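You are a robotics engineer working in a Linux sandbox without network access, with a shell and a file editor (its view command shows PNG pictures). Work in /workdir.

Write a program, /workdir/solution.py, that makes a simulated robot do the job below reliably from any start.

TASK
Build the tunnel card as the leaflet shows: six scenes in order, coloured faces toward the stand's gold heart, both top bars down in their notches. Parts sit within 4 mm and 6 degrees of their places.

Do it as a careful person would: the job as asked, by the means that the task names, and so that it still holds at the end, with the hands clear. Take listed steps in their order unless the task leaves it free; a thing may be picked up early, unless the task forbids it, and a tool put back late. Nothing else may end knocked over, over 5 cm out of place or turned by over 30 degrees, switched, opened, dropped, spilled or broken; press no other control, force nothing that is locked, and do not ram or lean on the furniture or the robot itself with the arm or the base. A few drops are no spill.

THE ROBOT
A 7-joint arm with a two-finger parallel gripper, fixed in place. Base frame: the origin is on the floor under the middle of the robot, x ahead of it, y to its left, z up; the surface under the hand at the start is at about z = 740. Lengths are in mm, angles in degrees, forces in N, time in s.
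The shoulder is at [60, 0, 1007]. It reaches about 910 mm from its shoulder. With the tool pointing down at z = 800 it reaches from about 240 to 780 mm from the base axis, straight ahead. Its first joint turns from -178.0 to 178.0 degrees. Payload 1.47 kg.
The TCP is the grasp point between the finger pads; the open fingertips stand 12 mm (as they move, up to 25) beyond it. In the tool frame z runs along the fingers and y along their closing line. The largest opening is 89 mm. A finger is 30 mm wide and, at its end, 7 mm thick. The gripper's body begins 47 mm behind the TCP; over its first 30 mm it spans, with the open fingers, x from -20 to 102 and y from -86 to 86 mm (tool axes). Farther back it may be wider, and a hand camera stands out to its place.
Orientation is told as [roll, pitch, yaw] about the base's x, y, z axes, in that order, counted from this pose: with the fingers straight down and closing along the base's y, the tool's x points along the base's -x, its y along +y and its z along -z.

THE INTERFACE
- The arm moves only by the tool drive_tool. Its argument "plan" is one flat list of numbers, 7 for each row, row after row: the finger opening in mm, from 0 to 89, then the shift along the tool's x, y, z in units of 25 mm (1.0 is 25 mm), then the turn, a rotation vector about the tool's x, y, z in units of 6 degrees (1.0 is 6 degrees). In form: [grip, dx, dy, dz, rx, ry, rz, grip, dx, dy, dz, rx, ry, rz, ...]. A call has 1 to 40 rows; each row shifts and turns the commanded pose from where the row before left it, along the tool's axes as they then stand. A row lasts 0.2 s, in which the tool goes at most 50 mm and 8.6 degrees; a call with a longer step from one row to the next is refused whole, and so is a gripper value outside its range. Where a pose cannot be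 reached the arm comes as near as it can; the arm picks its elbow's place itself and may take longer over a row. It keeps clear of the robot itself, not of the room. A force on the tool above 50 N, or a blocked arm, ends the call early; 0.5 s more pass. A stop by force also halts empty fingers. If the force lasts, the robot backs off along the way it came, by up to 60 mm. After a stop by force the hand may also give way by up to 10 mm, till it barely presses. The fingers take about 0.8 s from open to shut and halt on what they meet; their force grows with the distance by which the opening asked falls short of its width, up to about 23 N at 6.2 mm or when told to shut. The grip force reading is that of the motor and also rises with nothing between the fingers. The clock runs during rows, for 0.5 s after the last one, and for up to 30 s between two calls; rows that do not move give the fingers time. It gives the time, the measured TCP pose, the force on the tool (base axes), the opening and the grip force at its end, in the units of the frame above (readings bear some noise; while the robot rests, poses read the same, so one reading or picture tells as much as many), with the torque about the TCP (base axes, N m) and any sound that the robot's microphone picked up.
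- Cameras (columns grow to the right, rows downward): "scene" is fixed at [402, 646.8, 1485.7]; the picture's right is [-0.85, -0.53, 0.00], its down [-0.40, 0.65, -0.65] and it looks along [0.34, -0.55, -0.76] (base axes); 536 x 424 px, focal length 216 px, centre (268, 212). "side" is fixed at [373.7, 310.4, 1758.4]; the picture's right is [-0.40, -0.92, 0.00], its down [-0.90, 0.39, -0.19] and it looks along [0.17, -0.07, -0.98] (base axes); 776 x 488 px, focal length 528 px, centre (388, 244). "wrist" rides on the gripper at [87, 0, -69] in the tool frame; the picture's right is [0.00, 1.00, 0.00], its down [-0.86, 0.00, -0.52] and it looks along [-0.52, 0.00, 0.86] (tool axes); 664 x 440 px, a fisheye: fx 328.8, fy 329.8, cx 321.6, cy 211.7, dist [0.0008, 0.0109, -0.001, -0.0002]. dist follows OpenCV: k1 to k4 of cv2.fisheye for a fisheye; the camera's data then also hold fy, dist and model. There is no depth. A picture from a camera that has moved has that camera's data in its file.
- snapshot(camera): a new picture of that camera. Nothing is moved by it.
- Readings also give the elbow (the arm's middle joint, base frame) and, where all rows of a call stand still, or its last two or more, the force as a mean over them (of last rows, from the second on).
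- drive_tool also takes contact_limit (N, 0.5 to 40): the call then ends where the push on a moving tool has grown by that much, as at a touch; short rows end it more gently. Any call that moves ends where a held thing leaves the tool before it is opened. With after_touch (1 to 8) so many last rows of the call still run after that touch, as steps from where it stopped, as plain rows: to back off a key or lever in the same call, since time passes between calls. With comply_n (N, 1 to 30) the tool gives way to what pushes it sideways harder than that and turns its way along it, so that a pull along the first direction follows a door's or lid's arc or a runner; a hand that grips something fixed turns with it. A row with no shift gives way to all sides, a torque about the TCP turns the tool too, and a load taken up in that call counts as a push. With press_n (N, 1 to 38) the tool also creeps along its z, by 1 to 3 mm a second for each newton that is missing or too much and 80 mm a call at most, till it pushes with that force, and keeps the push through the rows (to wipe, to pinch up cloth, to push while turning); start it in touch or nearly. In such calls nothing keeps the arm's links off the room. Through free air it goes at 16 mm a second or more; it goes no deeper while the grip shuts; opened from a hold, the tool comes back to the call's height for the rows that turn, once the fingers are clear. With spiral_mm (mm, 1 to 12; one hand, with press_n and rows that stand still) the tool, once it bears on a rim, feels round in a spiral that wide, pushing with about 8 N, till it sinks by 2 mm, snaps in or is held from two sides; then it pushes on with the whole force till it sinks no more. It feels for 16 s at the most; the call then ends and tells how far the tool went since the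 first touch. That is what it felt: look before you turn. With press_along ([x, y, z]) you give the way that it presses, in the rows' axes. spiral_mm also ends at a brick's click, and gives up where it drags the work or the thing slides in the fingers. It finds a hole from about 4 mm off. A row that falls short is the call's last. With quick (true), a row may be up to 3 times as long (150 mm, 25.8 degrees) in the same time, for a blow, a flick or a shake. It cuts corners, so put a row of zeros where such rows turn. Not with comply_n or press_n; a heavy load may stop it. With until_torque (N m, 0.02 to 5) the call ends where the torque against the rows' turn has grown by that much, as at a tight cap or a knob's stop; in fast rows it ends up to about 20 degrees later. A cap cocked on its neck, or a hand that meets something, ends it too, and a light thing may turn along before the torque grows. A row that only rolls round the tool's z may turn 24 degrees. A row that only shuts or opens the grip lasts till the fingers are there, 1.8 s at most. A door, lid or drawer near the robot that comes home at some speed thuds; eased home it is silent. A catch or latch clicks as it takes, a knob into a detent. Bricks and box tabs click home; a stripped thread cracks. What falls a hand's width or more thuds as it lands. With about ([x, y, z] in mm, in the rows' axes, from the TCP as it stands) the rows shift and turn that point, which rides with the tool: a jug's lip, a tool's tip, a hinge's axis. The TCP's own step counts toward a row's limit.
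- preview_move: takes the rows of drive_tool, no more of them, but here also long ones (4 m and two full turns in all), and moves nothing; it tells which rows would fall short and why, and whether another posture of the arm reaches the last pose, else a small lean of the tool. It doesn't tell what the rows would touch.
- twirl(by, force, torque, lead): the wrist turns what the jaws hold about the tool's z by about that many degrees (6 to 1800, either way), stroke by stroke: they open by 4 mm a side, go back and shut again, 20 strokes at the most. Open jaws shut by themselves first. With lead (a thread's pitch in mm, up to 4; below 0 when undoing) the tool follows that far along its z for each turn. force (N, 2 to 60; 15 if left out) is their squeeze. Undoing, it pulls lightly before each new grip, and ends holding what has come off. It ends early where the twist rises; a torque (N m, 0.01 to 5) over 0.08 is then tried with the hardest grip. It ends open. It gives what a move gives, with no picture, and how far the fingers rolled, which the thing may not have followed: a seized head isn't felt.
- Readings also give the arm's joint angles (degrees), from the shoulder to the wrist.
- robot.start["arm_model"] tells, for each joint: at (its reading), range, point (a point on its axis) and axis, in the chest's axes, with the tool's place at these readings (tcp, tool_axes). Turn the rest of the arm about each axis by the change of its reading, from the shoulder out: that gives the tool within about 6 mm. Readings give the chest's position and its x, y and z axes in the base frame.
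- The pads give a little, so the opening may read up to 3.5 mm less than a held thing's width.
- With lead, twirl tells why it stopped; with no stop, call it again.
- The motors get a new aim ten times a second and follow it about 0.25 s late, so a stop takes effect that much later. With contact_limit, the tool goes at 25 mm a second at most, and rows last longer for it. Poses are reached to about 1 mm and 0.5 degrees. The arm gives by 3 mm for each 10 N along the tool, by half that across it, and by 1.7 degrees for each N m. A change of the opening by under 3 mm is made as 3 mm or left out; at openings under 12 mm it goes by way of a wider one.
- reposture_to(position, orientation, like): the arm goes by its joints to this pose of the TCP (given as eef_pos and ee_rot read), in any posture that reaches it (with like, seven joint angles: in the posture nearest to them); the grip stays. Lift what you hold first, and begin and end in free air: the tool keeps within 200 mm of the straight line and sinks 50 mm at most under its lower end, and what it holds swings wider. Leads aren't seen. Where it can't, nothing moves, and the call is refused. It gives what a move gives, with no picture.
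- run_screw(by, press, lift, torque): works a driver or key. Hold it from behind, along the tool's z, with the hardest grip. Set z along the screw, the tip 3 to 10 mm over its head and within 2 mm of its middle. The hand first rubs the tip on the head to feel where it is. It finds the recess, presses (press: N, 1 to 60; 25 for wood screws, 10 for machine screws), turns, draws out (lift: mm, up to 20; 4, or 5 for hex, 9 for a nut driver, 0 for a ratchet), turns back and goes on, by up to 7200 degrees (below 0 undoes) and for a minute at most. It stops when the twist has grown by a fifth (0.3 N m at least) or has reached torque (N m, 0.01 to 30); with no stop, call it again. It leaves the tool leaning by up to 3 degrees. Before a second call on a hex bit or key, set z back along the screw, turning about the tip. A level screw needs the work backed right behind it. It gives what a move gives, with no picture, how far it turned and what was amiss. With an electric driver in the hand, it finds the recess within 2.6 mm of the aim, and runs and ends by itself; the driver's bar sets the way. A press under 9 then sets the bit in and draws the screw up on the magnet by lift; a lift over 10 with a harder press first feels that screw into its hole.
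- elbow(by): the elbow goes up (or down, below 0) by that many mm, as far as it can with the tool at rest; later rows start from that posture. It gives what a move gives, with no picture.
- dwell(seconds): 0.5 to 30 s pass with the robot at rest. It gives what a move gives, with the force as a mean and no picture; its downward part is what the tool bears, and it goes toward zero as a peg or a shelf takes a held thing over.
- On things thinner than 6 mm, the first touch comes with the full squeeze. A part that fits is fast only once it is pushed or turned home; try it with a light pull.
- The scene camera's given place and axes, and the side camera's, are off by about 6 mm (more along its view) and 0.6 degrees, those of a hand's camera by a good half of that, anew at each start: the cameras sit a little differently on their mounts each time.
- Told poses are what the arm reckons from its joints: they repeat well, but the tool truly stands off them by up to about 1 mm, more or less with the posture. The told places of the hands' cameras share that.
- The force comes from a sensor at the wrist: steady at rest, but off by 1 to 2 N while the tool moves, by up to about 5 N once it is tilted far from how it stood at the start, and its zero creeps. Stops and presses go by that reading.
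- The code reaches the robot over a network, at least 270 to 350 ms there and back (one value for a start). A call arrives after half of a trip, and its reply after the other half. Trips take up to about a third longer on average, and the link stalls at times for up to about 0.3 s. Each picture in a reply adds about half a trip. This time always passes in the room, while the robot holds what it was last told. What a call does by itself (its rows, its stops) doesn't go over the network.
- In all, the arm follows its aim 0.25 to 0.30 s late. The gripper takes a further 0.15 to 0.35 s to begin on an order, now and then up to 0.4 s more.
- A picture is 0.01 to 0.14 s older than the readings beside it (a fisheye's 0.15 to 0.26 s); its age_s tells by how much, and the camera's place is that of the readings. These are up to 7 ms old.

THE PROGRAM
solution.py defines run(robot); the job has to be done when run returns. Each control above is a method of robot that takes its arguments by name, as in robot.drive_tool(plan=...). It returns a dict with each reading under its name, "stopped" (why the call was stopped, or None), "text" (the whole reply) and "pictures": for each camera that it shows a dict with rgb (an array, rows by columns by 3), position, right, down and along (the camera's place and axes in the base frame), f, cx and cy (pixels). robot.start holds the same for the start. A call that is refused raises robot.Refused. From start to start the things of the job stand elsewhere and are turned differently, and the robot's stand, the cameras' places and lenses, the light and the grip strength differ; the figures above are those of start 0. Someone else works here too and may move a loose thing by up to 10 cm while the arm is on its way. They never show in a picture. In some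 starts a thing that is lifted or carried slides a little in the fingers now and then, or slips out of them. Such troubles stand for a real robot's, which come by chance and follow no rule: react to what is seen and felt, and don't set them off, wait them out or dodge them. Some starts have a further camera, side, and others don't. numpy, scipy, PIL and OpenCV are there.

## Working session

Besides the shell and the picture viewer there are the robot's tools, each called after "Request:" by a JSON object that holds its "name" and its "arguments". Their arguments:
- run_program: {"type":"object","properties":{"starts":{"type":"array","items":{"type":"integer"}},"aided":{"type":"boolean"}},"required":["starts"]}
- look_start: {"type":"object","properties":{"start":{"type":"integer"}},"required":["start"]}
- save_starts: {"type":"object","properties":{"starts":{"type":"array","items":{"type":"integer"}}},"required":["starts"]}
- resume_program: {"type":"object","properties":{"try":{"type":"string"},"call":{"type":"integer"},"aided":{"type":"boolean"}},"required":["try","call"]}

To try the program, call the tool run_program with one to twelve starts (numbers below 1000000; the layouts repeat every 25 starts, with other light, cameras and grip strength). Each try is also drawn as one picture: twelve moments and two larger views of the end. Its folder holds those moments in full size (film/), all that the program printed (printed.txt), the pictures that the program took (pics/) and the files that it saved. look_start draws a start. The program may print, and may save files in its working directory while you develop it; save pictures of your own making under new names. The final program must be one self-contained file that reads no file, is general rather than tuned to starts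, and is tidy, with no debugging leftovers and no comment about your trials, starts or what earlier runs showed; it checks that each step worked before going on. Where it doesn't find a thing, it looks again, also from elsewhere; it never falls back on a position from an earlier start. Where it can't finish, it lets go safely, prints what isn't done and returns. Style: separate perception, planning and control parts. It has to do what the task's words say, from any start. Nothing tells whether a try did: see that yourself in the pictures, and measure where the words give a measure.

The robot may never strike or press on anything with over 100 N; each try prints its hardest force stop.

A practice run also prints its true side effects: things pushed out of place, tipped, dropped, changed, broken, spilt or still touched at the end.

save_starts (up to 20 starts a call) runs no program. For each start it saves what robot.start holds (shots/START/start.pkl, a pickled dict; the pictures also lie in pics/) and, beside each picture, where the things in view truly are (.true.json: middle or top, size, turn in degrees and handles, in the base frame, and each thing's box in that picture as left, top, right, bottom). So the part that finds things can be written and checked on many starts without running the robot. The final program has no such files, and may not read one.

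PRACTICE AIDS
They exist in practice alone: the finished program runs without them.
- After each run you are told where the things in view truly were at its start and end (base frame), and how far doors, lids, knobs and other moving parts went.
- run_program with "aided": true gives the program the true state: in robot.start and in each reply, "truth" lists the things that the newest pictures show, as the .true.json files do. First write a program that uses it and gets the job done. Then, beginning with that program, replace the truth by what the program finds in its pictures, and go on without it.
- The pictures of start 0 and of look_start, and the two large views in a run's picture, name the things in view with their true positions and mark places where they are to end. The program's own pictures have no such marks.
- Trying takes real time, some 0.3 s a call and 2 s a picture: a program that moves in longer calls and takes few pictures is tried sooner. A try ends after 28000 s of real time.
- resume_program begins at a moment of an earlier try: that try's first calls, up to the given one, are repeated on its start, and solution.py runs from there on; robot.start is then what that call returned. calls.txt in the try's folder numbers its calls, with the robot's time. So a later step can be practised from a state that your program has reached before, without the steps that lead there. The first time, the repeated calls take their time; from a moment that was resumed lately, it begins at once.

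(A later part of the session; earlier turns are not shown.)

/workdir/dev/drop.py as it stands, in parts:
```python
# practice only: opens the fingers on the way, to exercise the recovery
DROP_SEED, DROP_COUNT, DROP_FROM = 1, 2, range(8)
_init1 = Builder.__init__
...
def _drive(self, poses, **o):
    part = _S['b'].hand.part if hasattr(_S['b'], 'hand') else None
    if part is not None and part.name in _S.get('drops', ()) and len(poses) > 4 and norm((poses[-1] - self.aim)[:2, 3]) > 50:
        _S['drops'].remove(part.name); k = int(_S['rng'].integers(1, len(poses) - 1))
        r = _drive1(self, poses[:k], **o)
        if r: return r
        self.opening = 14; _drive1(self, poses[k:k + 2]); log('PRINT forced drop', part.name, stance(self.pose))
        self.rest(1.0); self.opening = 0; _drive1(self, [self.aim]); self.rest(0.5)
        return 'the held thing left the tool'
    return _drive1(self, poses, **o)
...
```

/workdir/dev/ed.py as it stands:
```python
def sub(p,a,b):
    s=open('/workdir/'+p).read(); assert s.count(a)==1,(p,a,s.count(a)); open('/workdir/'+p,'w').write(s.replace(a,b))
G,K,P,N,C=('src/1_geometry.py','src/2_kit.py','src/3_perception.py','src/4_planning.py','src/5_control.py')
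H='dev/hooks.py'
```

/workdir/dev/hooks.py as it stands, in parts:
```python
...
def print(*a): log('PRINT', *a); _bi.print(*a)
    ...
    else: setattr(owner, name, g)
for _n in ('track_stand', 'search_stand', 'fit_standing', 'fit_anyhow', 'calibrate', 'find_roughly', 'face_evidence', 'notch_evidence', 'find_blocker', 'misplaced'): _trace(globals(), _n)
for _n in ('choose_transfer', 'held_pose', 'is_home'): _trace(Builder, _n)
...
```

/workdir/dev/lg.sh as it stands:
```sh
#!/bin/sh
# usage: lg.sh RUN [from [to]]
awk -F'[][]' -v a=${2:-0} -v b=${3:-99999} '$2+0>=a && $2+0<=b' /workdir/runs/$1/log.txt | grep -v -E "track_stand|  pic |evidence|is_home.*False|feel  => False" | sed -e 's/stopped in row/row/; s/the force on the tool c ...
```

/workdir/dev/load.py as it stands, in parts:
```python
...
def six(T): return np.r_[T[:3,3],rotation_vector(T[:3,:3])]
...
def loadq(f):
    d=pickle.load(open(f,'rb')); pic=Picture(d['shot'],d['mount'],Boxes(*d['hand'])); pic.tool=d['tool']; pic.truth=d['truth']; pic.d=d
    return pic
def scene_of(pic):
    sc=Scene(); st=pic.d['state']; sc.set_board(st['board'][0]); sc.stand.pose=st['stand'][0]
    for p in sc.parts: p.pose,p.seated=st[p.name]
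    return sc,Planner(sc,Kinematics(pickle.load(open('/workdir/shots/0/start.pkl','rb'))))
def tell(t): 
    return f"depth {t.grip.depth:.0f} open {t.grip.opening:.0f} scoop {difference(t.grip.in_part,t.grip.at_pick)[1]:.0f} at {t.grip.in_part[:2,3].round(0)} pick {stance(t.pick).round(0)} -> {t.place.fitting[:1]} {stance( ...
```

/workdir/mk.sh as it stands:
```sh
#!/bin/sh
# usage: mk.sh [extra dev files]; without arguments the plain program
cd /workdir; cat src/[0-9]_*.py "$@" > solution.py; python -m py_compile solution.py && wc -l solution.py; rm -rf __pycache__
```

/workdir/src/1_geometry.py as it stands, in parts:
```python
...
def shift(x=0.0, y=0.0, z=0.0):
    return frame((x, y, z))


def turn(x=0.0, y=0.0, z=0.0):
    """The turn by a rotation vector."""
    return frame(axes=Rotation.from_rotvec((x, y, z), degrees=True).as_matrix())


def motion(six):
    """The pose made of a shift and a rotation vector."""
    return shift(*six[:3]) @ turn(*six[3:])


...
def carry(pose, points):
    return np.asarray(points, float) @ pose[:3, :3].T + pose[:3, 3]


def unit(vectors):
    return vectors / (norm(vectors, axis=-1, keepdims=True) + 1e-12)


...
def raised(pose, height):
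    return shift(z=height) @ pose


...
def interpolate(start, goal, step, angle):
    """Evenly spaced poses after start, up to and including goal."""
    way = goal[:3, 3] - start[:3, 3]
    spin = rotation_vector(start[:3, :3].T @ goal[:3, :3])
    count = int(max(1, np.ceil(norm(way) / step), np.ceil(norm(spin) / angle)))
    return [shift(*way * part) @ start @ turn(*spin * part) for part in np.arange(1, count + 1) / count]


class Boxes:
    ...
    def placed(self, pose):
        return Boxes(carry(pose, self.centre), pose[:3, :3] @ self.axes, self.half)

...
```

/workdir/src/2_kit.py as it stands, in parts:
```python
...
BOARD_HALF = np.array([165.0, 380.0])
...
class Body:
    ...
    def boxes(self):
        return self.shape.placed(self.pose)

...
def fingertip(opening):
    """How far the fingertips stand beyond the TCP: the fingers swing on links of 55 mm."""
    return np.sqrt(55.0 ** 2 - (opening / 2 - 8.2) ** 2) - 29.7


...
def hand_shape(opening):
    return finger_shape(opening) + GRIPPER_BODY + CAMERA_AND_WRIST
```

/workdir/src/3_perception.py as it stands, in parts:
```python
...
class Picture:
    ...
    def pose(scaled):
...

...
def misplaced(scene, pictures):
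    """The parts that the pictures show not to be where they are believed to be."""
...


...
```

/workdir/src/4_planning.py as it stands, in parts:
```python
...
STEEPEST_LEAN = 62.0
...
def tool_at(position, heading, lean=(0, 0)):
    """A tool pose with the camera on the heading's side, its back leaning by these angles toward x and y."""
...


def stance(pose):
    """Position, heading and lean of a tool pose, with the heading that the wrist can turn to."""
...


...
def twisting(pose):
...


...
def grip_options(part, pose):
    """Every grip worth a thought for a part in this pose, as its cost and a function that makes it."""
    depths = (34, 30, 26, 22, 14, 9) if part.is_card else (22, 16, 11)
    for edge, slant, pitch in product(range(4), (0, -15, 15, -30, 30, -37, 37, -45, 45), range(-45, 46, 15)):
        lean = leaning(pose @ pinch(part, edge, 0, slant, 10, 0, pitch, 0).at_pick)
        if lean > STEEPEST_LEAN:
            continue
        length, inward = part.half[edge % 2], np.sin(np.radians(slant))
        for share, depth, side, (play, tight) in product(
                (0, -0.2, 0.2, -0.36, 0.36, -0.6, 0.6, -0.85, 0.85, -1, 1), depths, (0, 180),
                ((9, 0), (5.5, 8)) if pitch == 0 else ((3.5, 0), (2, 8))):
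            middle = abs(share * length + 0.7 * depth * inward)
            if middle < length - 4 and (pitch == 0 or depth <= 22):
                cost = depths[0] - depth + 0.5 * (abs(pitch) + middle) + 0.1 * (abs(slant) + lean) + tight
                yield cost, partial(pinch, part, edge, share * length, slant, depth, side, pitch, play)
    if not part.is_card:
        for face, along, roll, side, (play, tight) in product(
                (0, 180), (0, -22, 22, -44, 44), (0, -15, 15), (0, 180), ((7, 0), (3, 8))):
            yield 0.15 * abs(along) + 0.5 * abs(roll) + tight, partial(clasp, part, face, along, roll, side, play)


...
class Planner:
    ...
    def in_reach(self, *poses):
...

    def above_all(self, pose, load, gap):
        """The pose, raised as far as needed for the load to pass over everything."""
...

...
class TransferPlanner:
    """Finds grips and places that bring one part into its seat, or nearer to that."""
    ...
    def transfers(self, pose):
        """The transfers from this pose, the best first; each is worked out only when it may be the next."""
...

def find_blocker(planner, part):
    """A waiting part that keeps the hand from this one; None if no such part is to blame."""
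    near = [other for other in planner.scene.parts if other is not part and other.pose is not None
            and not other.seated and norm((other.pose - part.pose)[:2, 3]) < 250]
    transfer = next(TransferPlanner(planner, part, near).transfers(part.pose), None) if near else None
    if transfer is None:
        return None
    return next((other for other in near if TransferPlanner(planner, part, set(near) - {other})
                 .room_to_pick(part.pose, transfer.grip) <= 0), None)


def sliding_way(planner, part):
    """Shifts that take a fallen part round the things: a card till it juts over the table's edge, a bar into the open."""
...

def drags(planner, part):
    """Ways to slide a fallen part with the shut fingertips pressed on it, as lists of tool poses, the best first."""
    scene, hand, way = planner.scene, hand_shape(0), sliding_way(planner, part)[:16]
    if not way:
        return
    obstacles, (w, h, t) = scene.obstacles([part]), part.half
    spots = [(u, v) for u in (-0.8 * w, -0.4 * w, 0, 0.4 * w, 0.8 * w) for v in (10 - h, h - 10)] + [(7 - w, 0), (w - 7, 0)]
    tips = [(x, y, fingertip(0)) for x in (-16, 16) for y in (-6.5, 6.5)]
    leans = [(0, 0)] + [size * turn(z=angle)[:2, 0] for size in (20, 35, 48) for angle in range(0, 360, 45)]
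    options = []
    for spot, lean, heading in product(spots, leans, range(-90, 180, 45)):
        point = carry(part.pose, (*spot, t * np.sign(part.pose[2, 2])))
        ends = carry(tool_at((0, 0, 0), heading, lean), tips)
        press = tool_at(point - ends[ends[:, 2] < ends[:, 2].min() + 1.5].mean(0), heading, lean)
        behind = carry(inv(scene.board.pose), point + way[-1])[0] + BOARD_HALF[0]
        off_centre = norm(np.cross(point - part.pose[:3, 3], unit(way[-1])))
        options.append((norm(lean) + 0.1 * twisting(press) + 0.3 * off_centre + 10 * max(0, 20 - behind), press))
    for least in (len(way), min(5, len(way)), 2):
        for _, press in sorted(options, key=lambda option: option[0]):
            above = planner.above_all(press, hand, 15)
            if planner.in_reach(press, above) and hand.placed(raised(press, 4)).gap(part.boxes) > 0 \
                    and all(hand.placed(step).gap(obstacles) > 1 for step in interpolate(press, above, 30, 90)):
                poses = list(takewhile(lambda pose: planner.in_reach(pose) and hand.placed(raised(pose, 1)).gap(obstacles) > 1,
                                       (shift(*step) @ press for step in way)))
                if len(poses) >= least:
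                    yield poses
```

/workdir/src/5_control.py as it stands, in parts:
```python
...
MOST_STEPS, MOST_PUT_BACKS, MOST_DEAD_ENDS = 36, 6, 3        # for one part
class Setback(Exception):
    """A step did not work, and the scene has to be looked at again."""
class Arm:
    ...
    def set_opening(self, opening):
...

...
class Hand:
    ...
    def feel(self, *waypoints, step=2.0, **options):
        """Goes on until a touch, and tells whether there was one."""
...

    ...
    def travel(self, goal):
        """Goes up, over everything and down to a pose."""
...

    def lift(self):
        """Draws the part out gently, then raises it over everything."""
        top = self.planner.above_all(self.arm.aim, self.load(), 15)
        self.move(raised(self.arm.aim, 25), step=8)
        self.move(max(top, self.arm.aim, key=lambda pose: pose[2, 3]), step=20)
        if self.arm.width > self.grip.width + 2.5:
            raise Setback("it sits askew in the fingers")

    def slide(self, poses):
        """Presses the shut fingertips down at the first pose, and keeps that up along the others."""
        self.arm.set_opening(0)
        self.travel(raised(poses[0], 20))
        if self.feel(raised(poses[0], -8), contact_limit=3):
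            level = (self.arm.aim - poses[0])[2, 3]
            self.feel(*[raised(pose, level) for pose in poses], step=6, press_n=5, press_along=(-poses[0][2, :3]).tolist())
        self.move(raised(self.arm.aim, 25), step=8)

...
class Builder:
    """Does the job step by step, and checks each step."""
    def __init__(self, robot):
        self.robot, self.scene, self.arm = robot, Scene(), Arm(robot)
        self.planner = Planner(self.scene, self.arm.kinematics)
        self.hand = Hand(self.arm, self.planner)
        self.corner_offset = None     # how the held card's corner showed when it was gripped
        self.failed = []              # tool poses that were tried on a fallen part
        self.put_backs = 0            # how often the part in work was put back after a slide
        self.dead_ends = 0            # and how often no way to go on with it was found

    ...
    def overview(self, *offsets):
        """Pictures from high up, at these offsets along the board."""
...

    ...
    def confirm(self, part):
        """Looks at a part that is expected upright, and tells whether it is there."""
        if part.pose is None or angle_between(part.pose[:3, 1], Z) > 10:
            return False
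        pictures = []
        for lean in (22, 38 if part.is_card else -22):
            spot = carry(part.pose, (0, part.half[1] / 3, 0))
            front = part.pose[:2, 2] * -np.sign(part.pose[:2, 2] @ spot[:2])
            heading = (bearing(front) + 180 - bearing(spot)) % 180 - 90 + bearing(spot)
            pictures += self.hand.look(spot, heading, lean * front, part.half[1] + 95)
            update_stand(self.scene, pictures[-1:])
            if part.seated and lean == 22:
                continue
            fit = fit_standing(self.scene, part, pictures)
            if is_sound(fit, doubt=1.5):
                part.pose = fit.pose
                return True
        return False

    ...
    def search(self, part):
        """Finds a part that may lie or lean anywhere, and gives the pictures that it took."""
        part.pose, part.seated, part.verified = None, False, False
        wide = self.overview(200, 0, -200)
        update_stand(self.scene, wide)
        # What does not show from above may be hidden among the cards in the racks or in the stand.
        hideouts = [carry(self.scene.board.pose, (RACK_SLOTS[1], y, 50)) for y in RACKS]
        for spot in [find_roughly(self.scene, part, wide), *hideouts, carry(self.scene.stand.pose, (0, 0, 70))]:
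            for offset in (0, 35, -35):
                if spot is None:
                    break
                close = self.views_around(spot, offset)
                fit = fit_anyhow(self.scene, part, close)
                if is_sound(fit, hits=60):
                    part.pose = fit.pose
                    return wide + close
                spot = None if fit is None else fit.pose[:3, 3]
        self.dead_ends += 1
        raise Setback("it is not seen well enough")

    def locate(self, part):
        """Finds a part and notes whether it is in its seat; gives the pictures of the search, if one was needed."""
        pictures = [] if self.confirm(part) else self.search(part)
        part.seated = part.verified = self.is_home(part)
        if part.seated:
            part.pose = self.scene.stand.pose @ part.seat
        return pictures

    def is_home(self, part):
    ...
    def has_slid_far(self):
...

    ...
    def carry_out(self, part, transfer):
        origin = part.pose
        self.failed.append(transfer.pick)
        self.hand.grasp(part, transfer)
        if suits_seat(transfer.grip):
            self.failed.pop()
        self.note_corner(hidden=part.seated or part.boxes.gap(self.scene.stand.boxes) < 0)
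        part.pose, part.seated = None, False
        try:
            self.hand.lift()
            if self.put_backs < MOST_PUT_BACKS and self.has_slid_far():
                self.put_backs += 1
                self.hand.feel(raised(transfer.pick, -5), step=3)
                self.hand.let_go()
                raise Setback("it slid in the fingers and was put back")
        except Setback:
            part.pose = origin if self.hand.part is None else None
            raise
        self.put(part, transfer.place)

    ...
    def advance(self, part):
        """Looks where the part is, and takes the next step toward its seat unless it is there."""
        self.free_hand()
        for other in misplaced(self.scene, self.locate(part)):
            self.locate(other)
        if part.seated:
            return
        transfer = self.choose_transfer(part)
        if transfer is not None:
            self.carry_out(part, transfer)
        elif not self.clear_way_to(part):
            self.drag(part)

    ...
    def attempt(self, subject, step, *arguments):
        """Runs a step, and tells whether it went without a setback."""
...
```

View /workdir/pics/a.png

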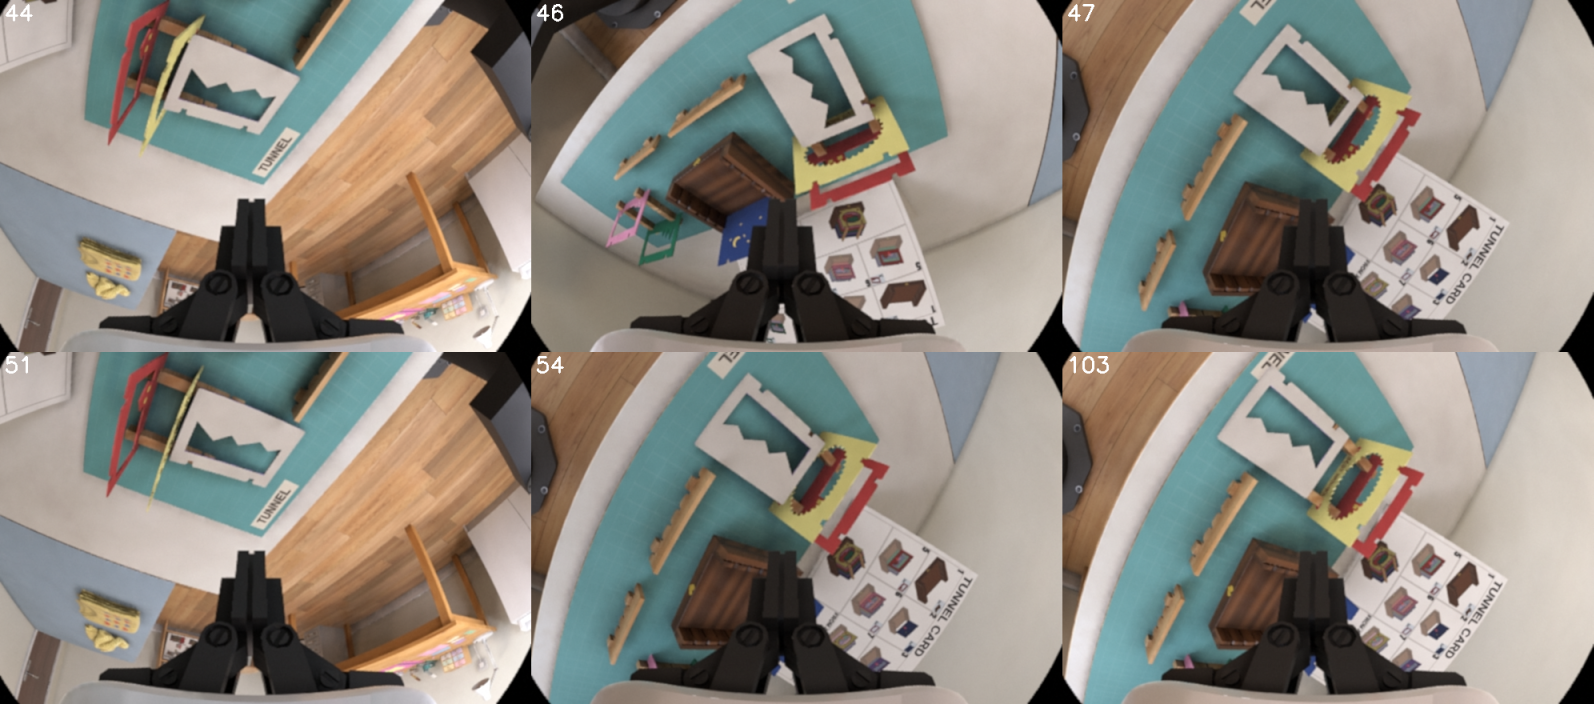

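```bash
cd /workdir; f() { dev/lg.sh $1 $2 $3 | grep -v -E "misplaced.*=> \[\]|pic-less|find_rough|feel => True|find_blocker|=> None" | cut -c1-165; }; grep PRINT runs/026_start117/log.txt | cut -c1-100; f 026_start117 760 1060 | head -40;  echo; grep PRINT runs/026_start112/log.txt runs/026_start115/log.txt | grep -B1 -A1 "met some" | cut -c1-130
```

```text
[   0.0] PRINT plan ['garden card', 'mountain card'] ('side', 'scene')
[ 160.5] PRINT forced drop mountain card [ 605.3  262.6 1001.8   90.    -0.    -0. ]
[ 167.3] PRINT mountain card: it slipped out of the fingers
[ 510.4] PRINT forced drop garden card [ 523.9   83.1 1002.4   89.9    0.3   -0.1]
[ 516.8] PRINT garden card: it slipped out of the fingers
[ 888.9] PRINT window card: it does not go into its place
[1091.5] PRINT left bar: it slipped out of the fingers
[1416.8] PRINT The tunnel card is built.
[ 764.1] fit_standing garden card [p68,p69] => Fit([549.1 239.9 824.2 69.2 -68.9 -69.5] hits 133 miss 3 doubt 1.05) 
[ 764.1] is_home garden card => True 
[ 771.5] fit_standing window card [p70] => Fit([555.7 465. 802. 70.8 -71.1 -68.3] hits 97 miss 1 doubt 0.47) 
[ 771.5] choose_transfer window card => T(depth 34 open 20 scoop 0 at [14.4 43.3] pick [557.7 450.6 845.3 89.8 0. 0. ] -> hover 44 [528.2 240.1 823.8 69.2 -69.4 -69.
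[ 786.8] grasp width 2.0
[ 794.1] held_pose p72 => [[558.7 464. 862.8 69. -69.7 -69.2],0.8] 
[ 800.7] held_pose p73 => [[528.7 240.6 958.2 69.2 -69.5 -69.5],0.4] 
[ 807.5] held_pose p74 => [[528.4 241.9 867.5 70. -69. -70.3],4.3] 
[ 813.8] stop [528.7 225.6 896.4 90.2 -0. 1.4] row 12: touch [-0.7, -0.6, 1.7] w 2.0
[ 817.9] held_pose p75 => [[527.8 239.9 867.1 69.2 -69.2 -69.8],0.5] 
[ 826.6] stop [527.2 223.4 896.8 90. -0.2 1.1] row 11: touch [-0.9, 0.4, 0.9] w 2.0
[ 830.7] held_pose p76 => [[528.7 240.3 867.6 69.2 -69. -69.6],0.0] 
[ 835.6] stop [528.4 227.4 896.6 89.9 -0.1 1.1] row 11: touch [-0.8, 0.1, 0.8] w 2.0
[ 839.7] held_pose p77 => [[528.8 240.3 867.3 69.5 -69.1 -69.7],0.0] 
[ 844.7] stop [526.5 225.4 896.3 89.9 -0.1 1.3] row 12: touch [-0.8, -0.5, 1.4] w 2.0
[ 848.8] held_pose p78 => [[529. 240.3 868.1 69.5 -69.1 -69.7],0.0] 
[ 857.6] stop [530.4 224.9 897.3 89.9 -0.1 1.3] row 11: touch [-0.5, -0.7, 1.3] w 2.0
[ 861.7] held_pose p79 => [[528.5 240.4 868. 69.5 -69. -69.8],0.4] 
[ 866.8] stop [528.2 219.9 896.7 89.8 0. 1.4] row 12: touch [-0.2, -0.3, 1.2] w 2.0
[ 871.0] held_pose p80 => [[528.8 240.1 867.8 69.4 -68.7 -69.4],0.4] 
[ 877.8] stop [528.3 231.3 893.4 90. 0.2 1.4] row 13: touch [-1.4, 1.1, 0.9] w 2.0
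[ 882.2] held_pose p81 => [[529.2 239.9 867.7 69.6 -69.3 -69.6],0.3] 
[ 887.4] stop [528.7 225.3 896. 89.8 0.3 1.6] row 12: touch [-0.9, -0.2, 0.7] w 2.0
[ 888.9] PRINT window card: it does not go into its place
[ 906.8] stop [513.7 449.4 873.5 90. -0.1 0.6] row 11: touch [-0.8, -0.4, 0.3] w 2.0
[ 915.1] stop [512. 449.2 858.7 90.2 0.1 0.8] row 17: touch [-0.5, -0.2, 0.3] w 2.0
[ 925.6] fit_standing window card [p82] => Fit([514.5 454.8 801.6 67.1 -67.2 -70.8] hits 91 miss 2 doubt 0.47) 
[ 925.6] choose_transfer window card => T(depth 34 open 20 scoop 0 at [ 0. 43.3] pick [511.9 454.8 845. 89.9 -0. -0. ] -> hover 44 [528. 240.5 823.8 69.2 -69.3 -69.3
[ 940.3] grasp width 1.5
[ 947.5] held_pose p84 => [[512.7 454.8 942.4 69.1 -69.4 -69.3],0.2] 
[ 954.1] held_pose p85 => [[527.8 240.4 957.7 69.2 -69.7 -69.7],0.7] 
[ 960.9] held_pose p86 => [[527.8 240.1 867.1 69.5 -69.4 -69.3],0.0] 
[ 968.2] stop [528.1 239.1 871.8 90. -0.1 -0.1] row 23: touch [-1.1, 0.1, 0.8] w 2.0
[ 983.3] fit_standing window card [p87,p88] => Fit([527.6 239.7 823.1 68.8 -69. -69.7] hits 132 miss 4 doubt 1.11) 
[ 983.3] is_home window card => True 
[ 993.5] fit_standing right bar [p89] => Fit([437.7 151.4 765.1 69. -69. -69.5] hits 48 miss 0 doubt 0.45) 
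[ 993.5] choose_transfer right bar => T(depth 22 open 24 scoop 0 at [ 0. 19.1] pick [437.6 151.4 784.1 90. 0. -0. ] -> hover 42 [584.5 194.7 873.3 0. 127.3 127.3]) 
[1013.1] grasp width 6.0
[1053.0] fit_standing right bar [p92,p93] => Fit([ 582.9 194.8 873.2 0.4 -127.6 -126.8] hits 104 miss 0 doubt 0.34) 
[1053.0] is_home right bar => True 

runs/026_start112/log.txt:[ 265.1] PRINT mountain card: it slipped out of the fingers
runs/026_start112/log.txt:[ 515.8] PRINT mountain card: the fingers met something before they were round it
runs/026_start112/log.txt:[1046.0] PRINT The tunnel card is built.
--
runs/026_start115/log.txt:[ 379.5] PRINT cottage card: it slipped out of the fingers
runs/026_start115/log.txt:[ 448.9] PRINT cottage card: the fingers met something before they were round it
runs/026_start115/log.txt:[ 823.6] PRINT The tunnel card is built.
```

```bash
cd /workdir; python - <<'E'
exec(open('dev/ed.py').read())
# census also after a failed search
sub(C,'''        """Finds a part that may lie or lean anywhere, and gives the pictures that it took."""
        part.pose, part.seated, part.verified = None, False, False
        wide = self.overview(200, 0, -200)
        update_stand''','''        """Finds a part that may lie or lean anywhere."""
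        believed, part.pose, part.seated, part.verified = part.pose, None, False, False
        wide = self.search_pictures = self.overview(200, 0, -200)
        update_stand''')
sub(C,'''                    part.pose = fit.pose
                    return wide + close
''','''                    part.pose, self.search_pictures = fit.pose, wide + close
                    return
''')
sub(C,'''        self.dead_ends += 1
        raise Setback("it is not seen well enough")''','''        part.pose = believed
        self.dead_ends += 1
        raise Setback("it is not seen well enough")''')
sub(C,'''        """Finds a part and notes whether it is in its seat; gives the pictures of the search, if one was needed."""
        pictures = [] if self.confirm(part) else self.search(part)
''','''        """Finds a part, and notes whether it is in its seat."""
        if not self.confirm(part):
            self.search(part)
''')
sub(C,'''            part.pose = self.scene.stand.pose @ part.seat
        return pictures
''','''            part.pose = self.scene.stand.pose @ part.seat
''')
sub(C,'''        for other in misplaced(self.scene, self.locate(part)):
            self.locate(other)
        if part.seated:
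            return
''','''        self.search_pictures = []
        found = self.attempt(part.name, self.locate, part)
        # A part that has gone astray may have taken others with it.
        for other in misplaced(self.scene, self.search_pictures):
            if other is not part:
                self.locate(other)
        if part.seated or not found:
            return
''')
sub(C,'''        self.failed = []              #''','''        self.search_pictures = []     # those of the last search
        self.failed = []              #''')
# scoops
sub(N,'''        if lean > STEEPEST_LEAN:
            continue
''','''        # An upright part is held by its slot, and would not turn into scooping fingers.
        if lean > STEEPEST_LEAN or (pitch and abs(pose[2, 2]) < 0.15):
            continue
''')
sub(N,"cost = depths[0] - depth + 0.5 * (abs(pitch) + middle) + 0.1","cost = depths[0] - depth + 0.8 * abs(pitch) + 0.5 * middle + 0.1")
# unhooking
sub(N,'''def find_blocker(planner, part):''','''def unhooking(scene, part):
    """The shift that frees a fallen card whose corner pokes through another card, or the other way round."""
    def room(way):
        moved = part.shape.placed(shift(*way) @ part.pose)
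        return sum(min(moved.gap(body.boxes), 3) for body in cards + [scene.fixtures, scene.stand])

    cards, way = [card for card in scene.cards if card is not part and card.pose is not None], np.zeros(3)
    if part.is_card and any(part.boxes.gap(card.boxes) < -3 for card in cards):
        steps = [5 * unit(np.array(step, float)) for step in product((0, -1, 1), (0, -1, 1), (0, 1))]
        for _ in range(12):
            way = max((way + step for step in steps), key=room)
    return way


def find_blocker(planner, part):''')
sub(C,'''    def lift(self):
        """Draws the part out gently, then raises it over everything."""
        top =''','''    def lift(self, way_out):
        """Draws the part out gently, first by this shift and then upward, and raises it over everything."""
        if way_out.any():
            self.feel(shift(*way_out) @ self.arm.aim, step=4)
        top =''')
sub(C,'''        origin = part.pose
''','''        origin, way_out = part.pose, unhooking(self.scene, part)
''')
sub(C,'''            self.hand.lift()
            if self.put_backs < MOST_PUT_BACKS and self.has_slid_far():''','''            self.hand.lift(way_out)
            if self.put_backs < MOST_PUT_BACKS and not way_out.any() and self.has_slid_far():''')
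# pushes
s=open(N).read(); a=s.index('def drags(planner, part):')
s=s[:a]+'''def touch_points(part, way):
    """Where fingertips can slide a fallen part this way: just behind it, or pressed on it. With cost and depth."""
    (w, h, t), back = part.half, -unit(way) @ part.pose[:3, :3]
    top, rim = t * np.sign(part.pose[2, 2]), min(w / (abs(back[0]) + 1e-6), h / (abs(back[1]) + 1e-6))
    for gap in (10, 16, 22):
        yield carry(part.pose, (*back[:2] * (rim + gap), top)), 0.5 * gap, 3.0
    for spot in [*product(np.linspace(-0.8, 0.8, 5) * w, (10 - h, h - 10)), (7 - w, 0), (w - 7, 0)]:
        point = carry(part.pose, (*spot, top))
        yield point, 50 + 0.3 * norm(np.cross(point - part.pose[:3, 3], unit(way))), -4.0


def drags(planner, part):
    """Ways to slide a fallen part with the shut fingertips, as lists of tool poses, the best first."""
    def is_free(pose):
        return planner.in_reach(pose) and hand.placed(raised(pose, 1)).gap(obstacles) > 1

    scene, hand, way = planner.scene, hand_shape(0), sliding_way(planner, part)[:16]
    if not way:
        return
    obstacles, options = scene.obstacles([part]), []
    tips = [(x, y, fingertip(0)) for x in (-16, 16) for y in (-6.5, 6.5)]
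    leans = [(0, 0)] + [size * turn(z=angle)[:2, 0] for size in (20, 35, 48) for angle in range(0, 360, 45)]
    for (point, cost, depth), lean, heading in product(touch_points(part, way[:6][-1]), leans, range(-90, 180, 45)):
        ends = carry(tool_at((0, 0, 0), heading, lean), tips)
        press = tool_at(point - ends[ends[:, 2] < ends[:, 2].min() + 1.5].mean(0), heading, lean)
        overhang = 20 - BOARD_HALF[0] - carry(inv(scene.board.pose), point + way[-1])[0]
        options.append((cost + norm(lean) + 0.1 * twisting(press) + 10 * max(0, overhang), depth, press))
    for least in (len(way), min(5, len(way)), 2):
        for _, depth, press in sorted(options, key=lambda option: option[0]):
            above = planner.above_all(press, hand, 15)
            if hand.placed(raised(press, -depth)).gap(part.boxes) > 1.5 and all(map(is_free, interpolate(press, above, 30, 90))):
                poses = list(takewhile(is_free, (shift(*step) @ press for step in way)))
                if len(poses) >= least:
                    yield poses
'''
open(N,'w').write(s)
sub(C,'''        """Presses the shut fingertips down at the first pose, and keeps that up along the others."""
        self.arm.set_opening(0)
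        self.travel(raised(poses[0], 20))
        if self.feel(raised(poses[0], -8), contact_limit=3):
            level = (self.arm.aim - poses[0])[2, 3]
            self.feel(*[raised(pose, level) for pose in poses], step=6, press_n=5, press_along=(-poses[0][2, :3]).tolist())
''','''        """Sets the shut fingertips down at the first pose, and draws them along the others, pressing on what they met."""
        self.arm.set_opening(0)
        self.travel(raised(poses[0], 20))
        touched = self.feel(raised(poses[0], -10), contact_limit=3)
        options = dict(press_n=5, press_along=(-poses[0][2, :3]).tolist()) if touched else dict(contact_limit=5)
        self.feel(*[raised(pose, (self.arm.aim - poses[0])[2, 3]) for pose in poses], step=6, **options)
''')
sub(H,"'misplaced')","'misplaced', 'unhooking')")
E
cd dev; cat > t21.py <<'E'
exec(open('load.py').read())
def case(run,n,k,v):
    pic=loadq(f'../runs/{run}/p{n:03d}.pkl'); sc,pl=scene_of(pic); part=sc.parts[k]; part.pose=motion(np.array(v,float)); return sc,pl,part
sc,pl,part=case('026_start116',32,1,[552.4,443.9,824.7,23.3,-57.7,-0.4]); t=time.time(); print(unhooking(sc,part),time.time()-t)
for t in islice(TransferPlanner(pl,part).transfers(part.pose),2): print(tell(t))
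sc,pl,part=case('026_start119',40,1,[510.2,463.7,818.6,-0.3,88.8,0.3])
for t in islice(TransferPlanner(pl,part).transfers(part.pose),3): print(tell(t), six(t.place.pose))
for v in ([488.4,463.6,766.7,2.5,166.7,1.3],[479.3,463.4,761.8,0.7,169.3,-0.3],[467.2,463.3,760.5,-1.7,170.8,-0.7],[418.7,452.2,748.6,-1.7,180,0]):
    part.pose=motion(np.array(v,float)); t=time.time()
    for poses in islice(drags(pl,part),2): print(v[:3],stance(poses[0]).round(0),len(poses),poses[-1][:3,3].round(0),round(time.time()-t,1))
E
python t21.py
```

```text
[  9.31 -23.45  41.99] 0.16119742393493652
depth 22 open 32 scoop 45 at [43. 55.] pick [559. 480. 882. 156. -48.  28.] -> (40,) [463. 472. 856.  90.  -0.  -0.]
depth 22 open 32 scoop 45 at [43. 55.] pick [559. 480. 882. -24. -48.  28.] -> (40,) [463. 472. 856. -90.  -0.  -0.]
depth 34 open 20 scoop 0 at [-63.   0.] pick [509. 464. 881.  90.  -1.  -0.] -> (40,) [557.  14. 882. -90.  -0.  -0.] [ 556.82   14.37  819.59 -127.24    0.09  127.24]
depth 34 open 20 scoop 0 at [-63.   0.] pick [509. 464. 881. -90.  -1.  -0.] -> (40,) [557.  14. 882.  90.  -0.  -0.] [ 556.82   14.37  819.59 -127.24    0.09  127.24]
depth 30 open 20 scoop 0 at [-67.   0.] pick [509. 464. 885.  90.  -1.  -0.] -> (40,) [557.  14. 886. -90.  -0.  -0.] [ 556.82   14.37  819.59 -127.24    0.09  127.24]
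[488.4, 463.6, 766.7] [516. 507. 800.  45. -14.  14.] 10 [395. 507. 800.] 1.1
[488.4, 463.6, 766.7] [524. 512. 804.  45. -20.   0.] 10 [403. 512. 804.] 1.1
[479.3, 463.4, 761.8] [506. 507. 793.  45. -14.  14.] 9 [394. 507. 793.] 1.1
[479.3, 463.4, 761.8] [514. 512. 797.  45. -20.   0.] 9 [402. 513. 797.] 1.1
[467.2, 463.3, 760.5] [495. 506. 790.  90.  -0.  -0.] 8 [395. 507. 790.] 1.0
[467.2, 463.3, 760.5] [496. 421. 791.  90.  -0.  -0.] 8 [396. 422. 791.] 1.0
[418.7, 452.2, 748.6] [484. 453. 774.  90.  -0.  -0.] 5 [432. 468. 774.] 1.0
[418.7, 452.2, 748.6] [477. 411. 774.  90.  -0.  -0.] 5 [426. 426. 774.] 1.1
```

```bash
cd /workdir; python - <<'E'
exec(open('dev/ed.py').read())
sub(N,'''    (w, h, t), back = part.half, -unit(way) @ part.pose[:3, :3]
    top, rim = t * np.sign(part.pose[2, 2]), min(w / (abs(back[0]) + 1e-6), h / (abs(back[1]) + 1e-6))
    for gap in (10, 16, 22):
        yield carry(part.pose, (*back[:2] * (rim + gap), top)), 0.5 * gap, 3.0
''','''    w, h, top = part.half * (1, 1, np.sign(part.pose[2, 2]))
    for angle, gap in product((0, -14, 14), (10, 20)):
        back = (-carry(turn(z=angle), unit(way)) @ part.pose[:3, :3])[:2]
        rim = 1 / np.abs(back / (w, h)).max()
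        yield carry(part.pose, (*back * (rim + gap), top)), 0.5 * (gap + abs(angle)), 3.0
''')
E
cd dev; python t21.py | tail -8
```

```text
[488.4, 463.6, 766.7] [516. 507. 800.  45. -14.  14.] 10 [395. 507. 800.] 0.8
[488.4, 463.6, 766.7] [524. 512. 804.  45. -20.   0.] 10 [403. 512. 804.] 0.8
[479.3, 463.4, 761.8] [506. 507. 793.  45. -14.  14.] 9 [394. 507. 793.] 0.8
[479.3, 463.4, 761.8] [514. 512. 797.  45. -20.   0.] 9 [402. 513. 797.] 0.8
[467.2, 463.3, 760.5] [495. 506. 790.  90.  -0.  -0.] 8 [395. 507. 790.] 0.7
[467.2, 463.3, 760.5] [496. 421. 791.  90.  -0.  -0.] 8 [396. 422. 791.] 0.7
[418.7, 452.2, 748.6] [501. 449. 774.  90.  -0.  -0.] 5 [449. 464. 774.] 0.3
[418.7, 452.2, 748.6] [501. 449. 774. -90.  -0.  -0.] 5 [449. 464. 774.] 0.3
```

```bash
cd /workdir; cat >> dev/mkresume.py <<'E'
import os
if os.environ.get('ONLY'): open('/workdir/dev/resume.py','a').write(f"\n_install1=Builder.install\nBuilder.install=lambda self,part: (part.verified or _install1(self,part)) and part.name!={os.environ['ONLY']!r}\n")
E
ONLY="mountain card" python dev/mkresume.py 026_start116 26; ./mk.sh dev/hooks.py dev/resume.py
```

```text
255.1 ['172 253.8 s drive_tool', '173 255.1 s dwell', '174 255.4 s snapshot', '175 256.0 s preview_move', '176 256.3 s preview_move']
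1824 solution.py
```

Request:
{"name": "resume_program", "arguments": {"try": "026_start116", "call": 174}}

```text
start 116: the program ran to its end; ended at 442 s after 111 calls; force stops 0; side effects: none; picture: runs/027_start116/film.png
truly, at the start (base frame, mm): sky scene card middle [509.0, 65.0, 801.0], turned -90.0 degrees; mountain scene card middle [463.0, 515.0, 801.0], turned -90.0 degrees; forest scene card middle [554.0, 65.0, 801.0], turned -90.0 degrees; cottage scene card middle [554.0, 515.0, 801.0], turned -90.0 degrees; garden scene card middle [464.0, 65.0, 801.0], turned -90.0 degrees; window scene card middle [505.0, 515.0, 802.0], turned -90.0 degrees; notched top bar middle [387.0, 378.0, 765.0], turned 0.0 degrees; notched top bar middle [387.0, 202.0, 765.0], turned 0.0 degrees; grooved card stand middle [532.0, 290.0, 775.0], turned -90.0 degrees; teal work board middle [472.0, 290.0, 752.0], turned -90.0 degrees; tunnel card leaflet middle [769.0, 263.0, 873.0], turned -92.0 degrees
truly, at the end (base frame, mm): sky scene card middle [587.0, 291.0, 823.0], turned -90.0 degrees; mountain scene card middle [565.0, 290.0, 823.0], turned -90.0 degrees; forest scene card middle [554.0, 65.0, 801.0], turned -90.0 degrees; cottage scene card middle [554.0, 529.0, 801.0], turned -90.0 degrees; garden scene card middle [464.0, 65.0, 801.0], turned -90.0 degrees; window scene card middle [507.0, 508.0, 801.0], turned -90.0 degrees; notched top bar middle [387.0, 378.0, 765.0], turned 0.0 degrees; notched top bar middle [387.0, 202.0, 765.0], turned 0.0 degrees; grooved card stand middle [532.0, 290.0, 775.0], turned -90.0 degrees; teal work board middle [472.0, 290.0, 752.0], turned -90.0 degrees; tunnel card leaflet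 middle [769.0, 263.0, 873.0], turned -92.0 degrees
Not in its seat: forest card, cottage card, garden card, window card, right bar, left bar
```

```bash
cd /workdir; ONLY="mountain card" python dev/mkresume.py 026_start119 76; ./mk.sh dev/hooks.py dev/resume.py
```

```text
984.1 ['521 982.8 s drive_tool', '522 984.1 s dwell', '523 984.4 s snapshot', '524 985.0 s preview_move', '525 985.3 s preview_move']
1824 solution.py
```

Request:
{"name": "resume_program", "arguments": {"try": "026_start119", "call": 523}}

```text
start 119: the program ran to its end; ended at 1344 s after 198 calls; force stops 0; side effects: none; picture: runs/028_start119/film.png
truly, at the start (base frame, mm): sky scene card middle [559.0, 15.0, 801.0], turned -90.0 degrees; mountain scene card middle [514.0, 465.0, 801.0], turned -90.0 degrees; forest scene card middle [604.0, 15.0, 801.0], turned -90.0 degrees; cottage scene card middle [604.0, 465.0, 801.0], turned -90.0 degrees; garden scene card middle [514.0, 15.0, 801.0], turned -90.0 degrees; window scene card middle [555.0, 465.0, 802.0], turned -90.0 degrees; notched top bar middle [437.0, 328.0, 765.0], turned 0.0 degrees; notched top bar middle [437.0, 152.0, 765.0], turned 0.0 degrees; teal work board middle [522.0, 240.0, 752.0], turned -90.0 degrees; grooved card stand middle [582.0, 240.0, 775.0], turned -90.0 degrees
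truly, at the end (base frame, mm): sky scene card middle [636.0, 257.0, 823.0], turned -84.0 degrees; mountain scene card middle [614.0, 255.0, 823.0], turned -84.0 degrees; forest scene card middle [604.0, 15.0, 801.0], turned -90.0 degrees; cottage scene card middle [602.0, 465.0, 801.0], turned -90.0 degrees; garden scene card middle [514.0, 15.0, 801.0], turned -90.0 degrees; window scene card middle [557.0, 466.0, 801.0], turned -90.0 degrees; notched top bar middle [437.0, 328.0, 765.0], turned 0.0 degrees; notched top bar middle [437.0, 152.0, 765.0], turned 0.0 degrees; grooved card stand middle [581.0, 251.0, 775.0], turned -84.0 degrees; teal work board middle [522.0, 240.0, 752.0], turned -90.0 degrees
Not in its seat: forest card, cottage card, garden card, window card, right bar, left bar
```

```bash
cd /workdir; cat > dev/lf.sh <<'E'
#!/bin/sh
/workdir/dev/lg.sh $1 $2 $3 | grep -v -E "misplaced.*=> \[\]|pic-less|find_rough|feel => True|find_blocker|=> None|unhooking.*\[0\. 0\. 0\.\]" | cut -c1-165
E
chmod +x dev/lf.sh; dev/lf.sh 028_start119 | head -30
```

```text
[1032.6] fit_anyhow mountain card [p4,p5,p6,p7] => Fit([455. 462.7 759.3 -1.7 172. -0.7] hits 577 miss 10 doubt 0.18) (2.9s)
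[1032.6] slide [527.1 462.7 795.7 90. -35. 0. ] -> [439.6 462.8 795.7]
[1116.8] fit_anyhow mountain card [p11,p12,p13,p14] => Fit([421.3 462.9 748.6 0.1 180. -0. ] hits 429 miss 6 doubt 0.12) (3.2s)
[1116.8] slide [503.1 472.1 778.2 90. -14.1 -14.1] -> [449.3 472.2 778.2]
[1147.9] stop [503.7 472.2 775.4 89.8 -14.3 -14.2] row 13: touch [0.2, -0.1, -0.3] w 0.0
[1205.3] fit_anyhow mountain card [p18,p19,p20,p21] => Fit([ 376.5 460.2 748.6 6.9 -179.9 0. ] hits 448 miss 6 doubt 0.09) (2.2s)
[1205.3] choose_transfer mountain card => T(depth 22 open 22 scoop 30 at [74. 46.6] pick [300.6 499.8 755.5 49.4 -45.6 39. ] -> hover 40 [512.4 464.4 800.1 69.2 -69.
[1236.5] stop [295.2 503. 758.2 50. -45.8 38.6] row 10: touch [-0.9, -1.3, 0.4] w 22.0
[1239.3] grasp width 10.4
[1262.8] stop [512.5 385. 852.6 90. 0. -45.3] row 23: touch [-0.7, -0.2, -0.4] w 2.0
[1277.0] fit_standing mountain card [p22] => Fit([512.7 466.4 800.3 69.1 -69.3 -69.3] hits 95 miss 1 doubt 0.47) 
[1277.0] choose_transfer mountain card => T(depth 34 open 20 scoop 0 at [ 0. 43.3] pick [512.6 466.5 843.6 89.9 0. 0.1] -> hover 44 [614.1 254.6 822.1 72. -64.9 -64.
[1292.8] grasp width 1.7
[1300.3] held_pose p24 => [[512.6 466. 944.3 69.1 -69.2 -69.2],0.4] 
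[1307.0] held_pose p25 => [[614. 254.4 957.7 71.9 -64.8 -64.9],0.6] 
[1313.9] held_pose p26 => [[614.6 254.3 866.5 71.8 -64.9 -64.7],0.5] 
[1322.1] stop [613.8 254.8 866.1 96.1 -0.2 0.2] row 27: touch [-0.8, 0.0, 0.4] w 1.7
[1337.7] fit_standing mountain card [p27,p28] => Fit([614.6 255.3 823. 71.3 -66.5 -64.1] hits 146 miss 5 doubt 0.91) 
[1337.7] is_home mountain card => True 
[1343.4] PRINT Not in its seat: forest card, cottage card, garden card, window card, right bar, left bar
```

```bash
cd /workdir; python - <<'E'
exec(open('dev/ed.py').read())
D='dev/drop.py'
sub(D,'= 1, 2, range(8)','= 2, 3, range(8)')
sub(D,"len(poses) > 4 and norm((poses[-1] - self.aim)[:2, 3]) > 50:","len(poses) > 4 and (norm((poses[-1] - self.aim)[:2, 3]) > 50 and _S['rng'].random() < 0.75 or norm((poses[-1] - self.aim)[:3, 3]) > 60 and _S['rng'].random() < (0.3 if poses[-1][2, 3] > self.aim[2, 3] else 1)):")
E
./mk.sh dev/hooks.py dev/drop.py
```

```text
1833 solution.py
```

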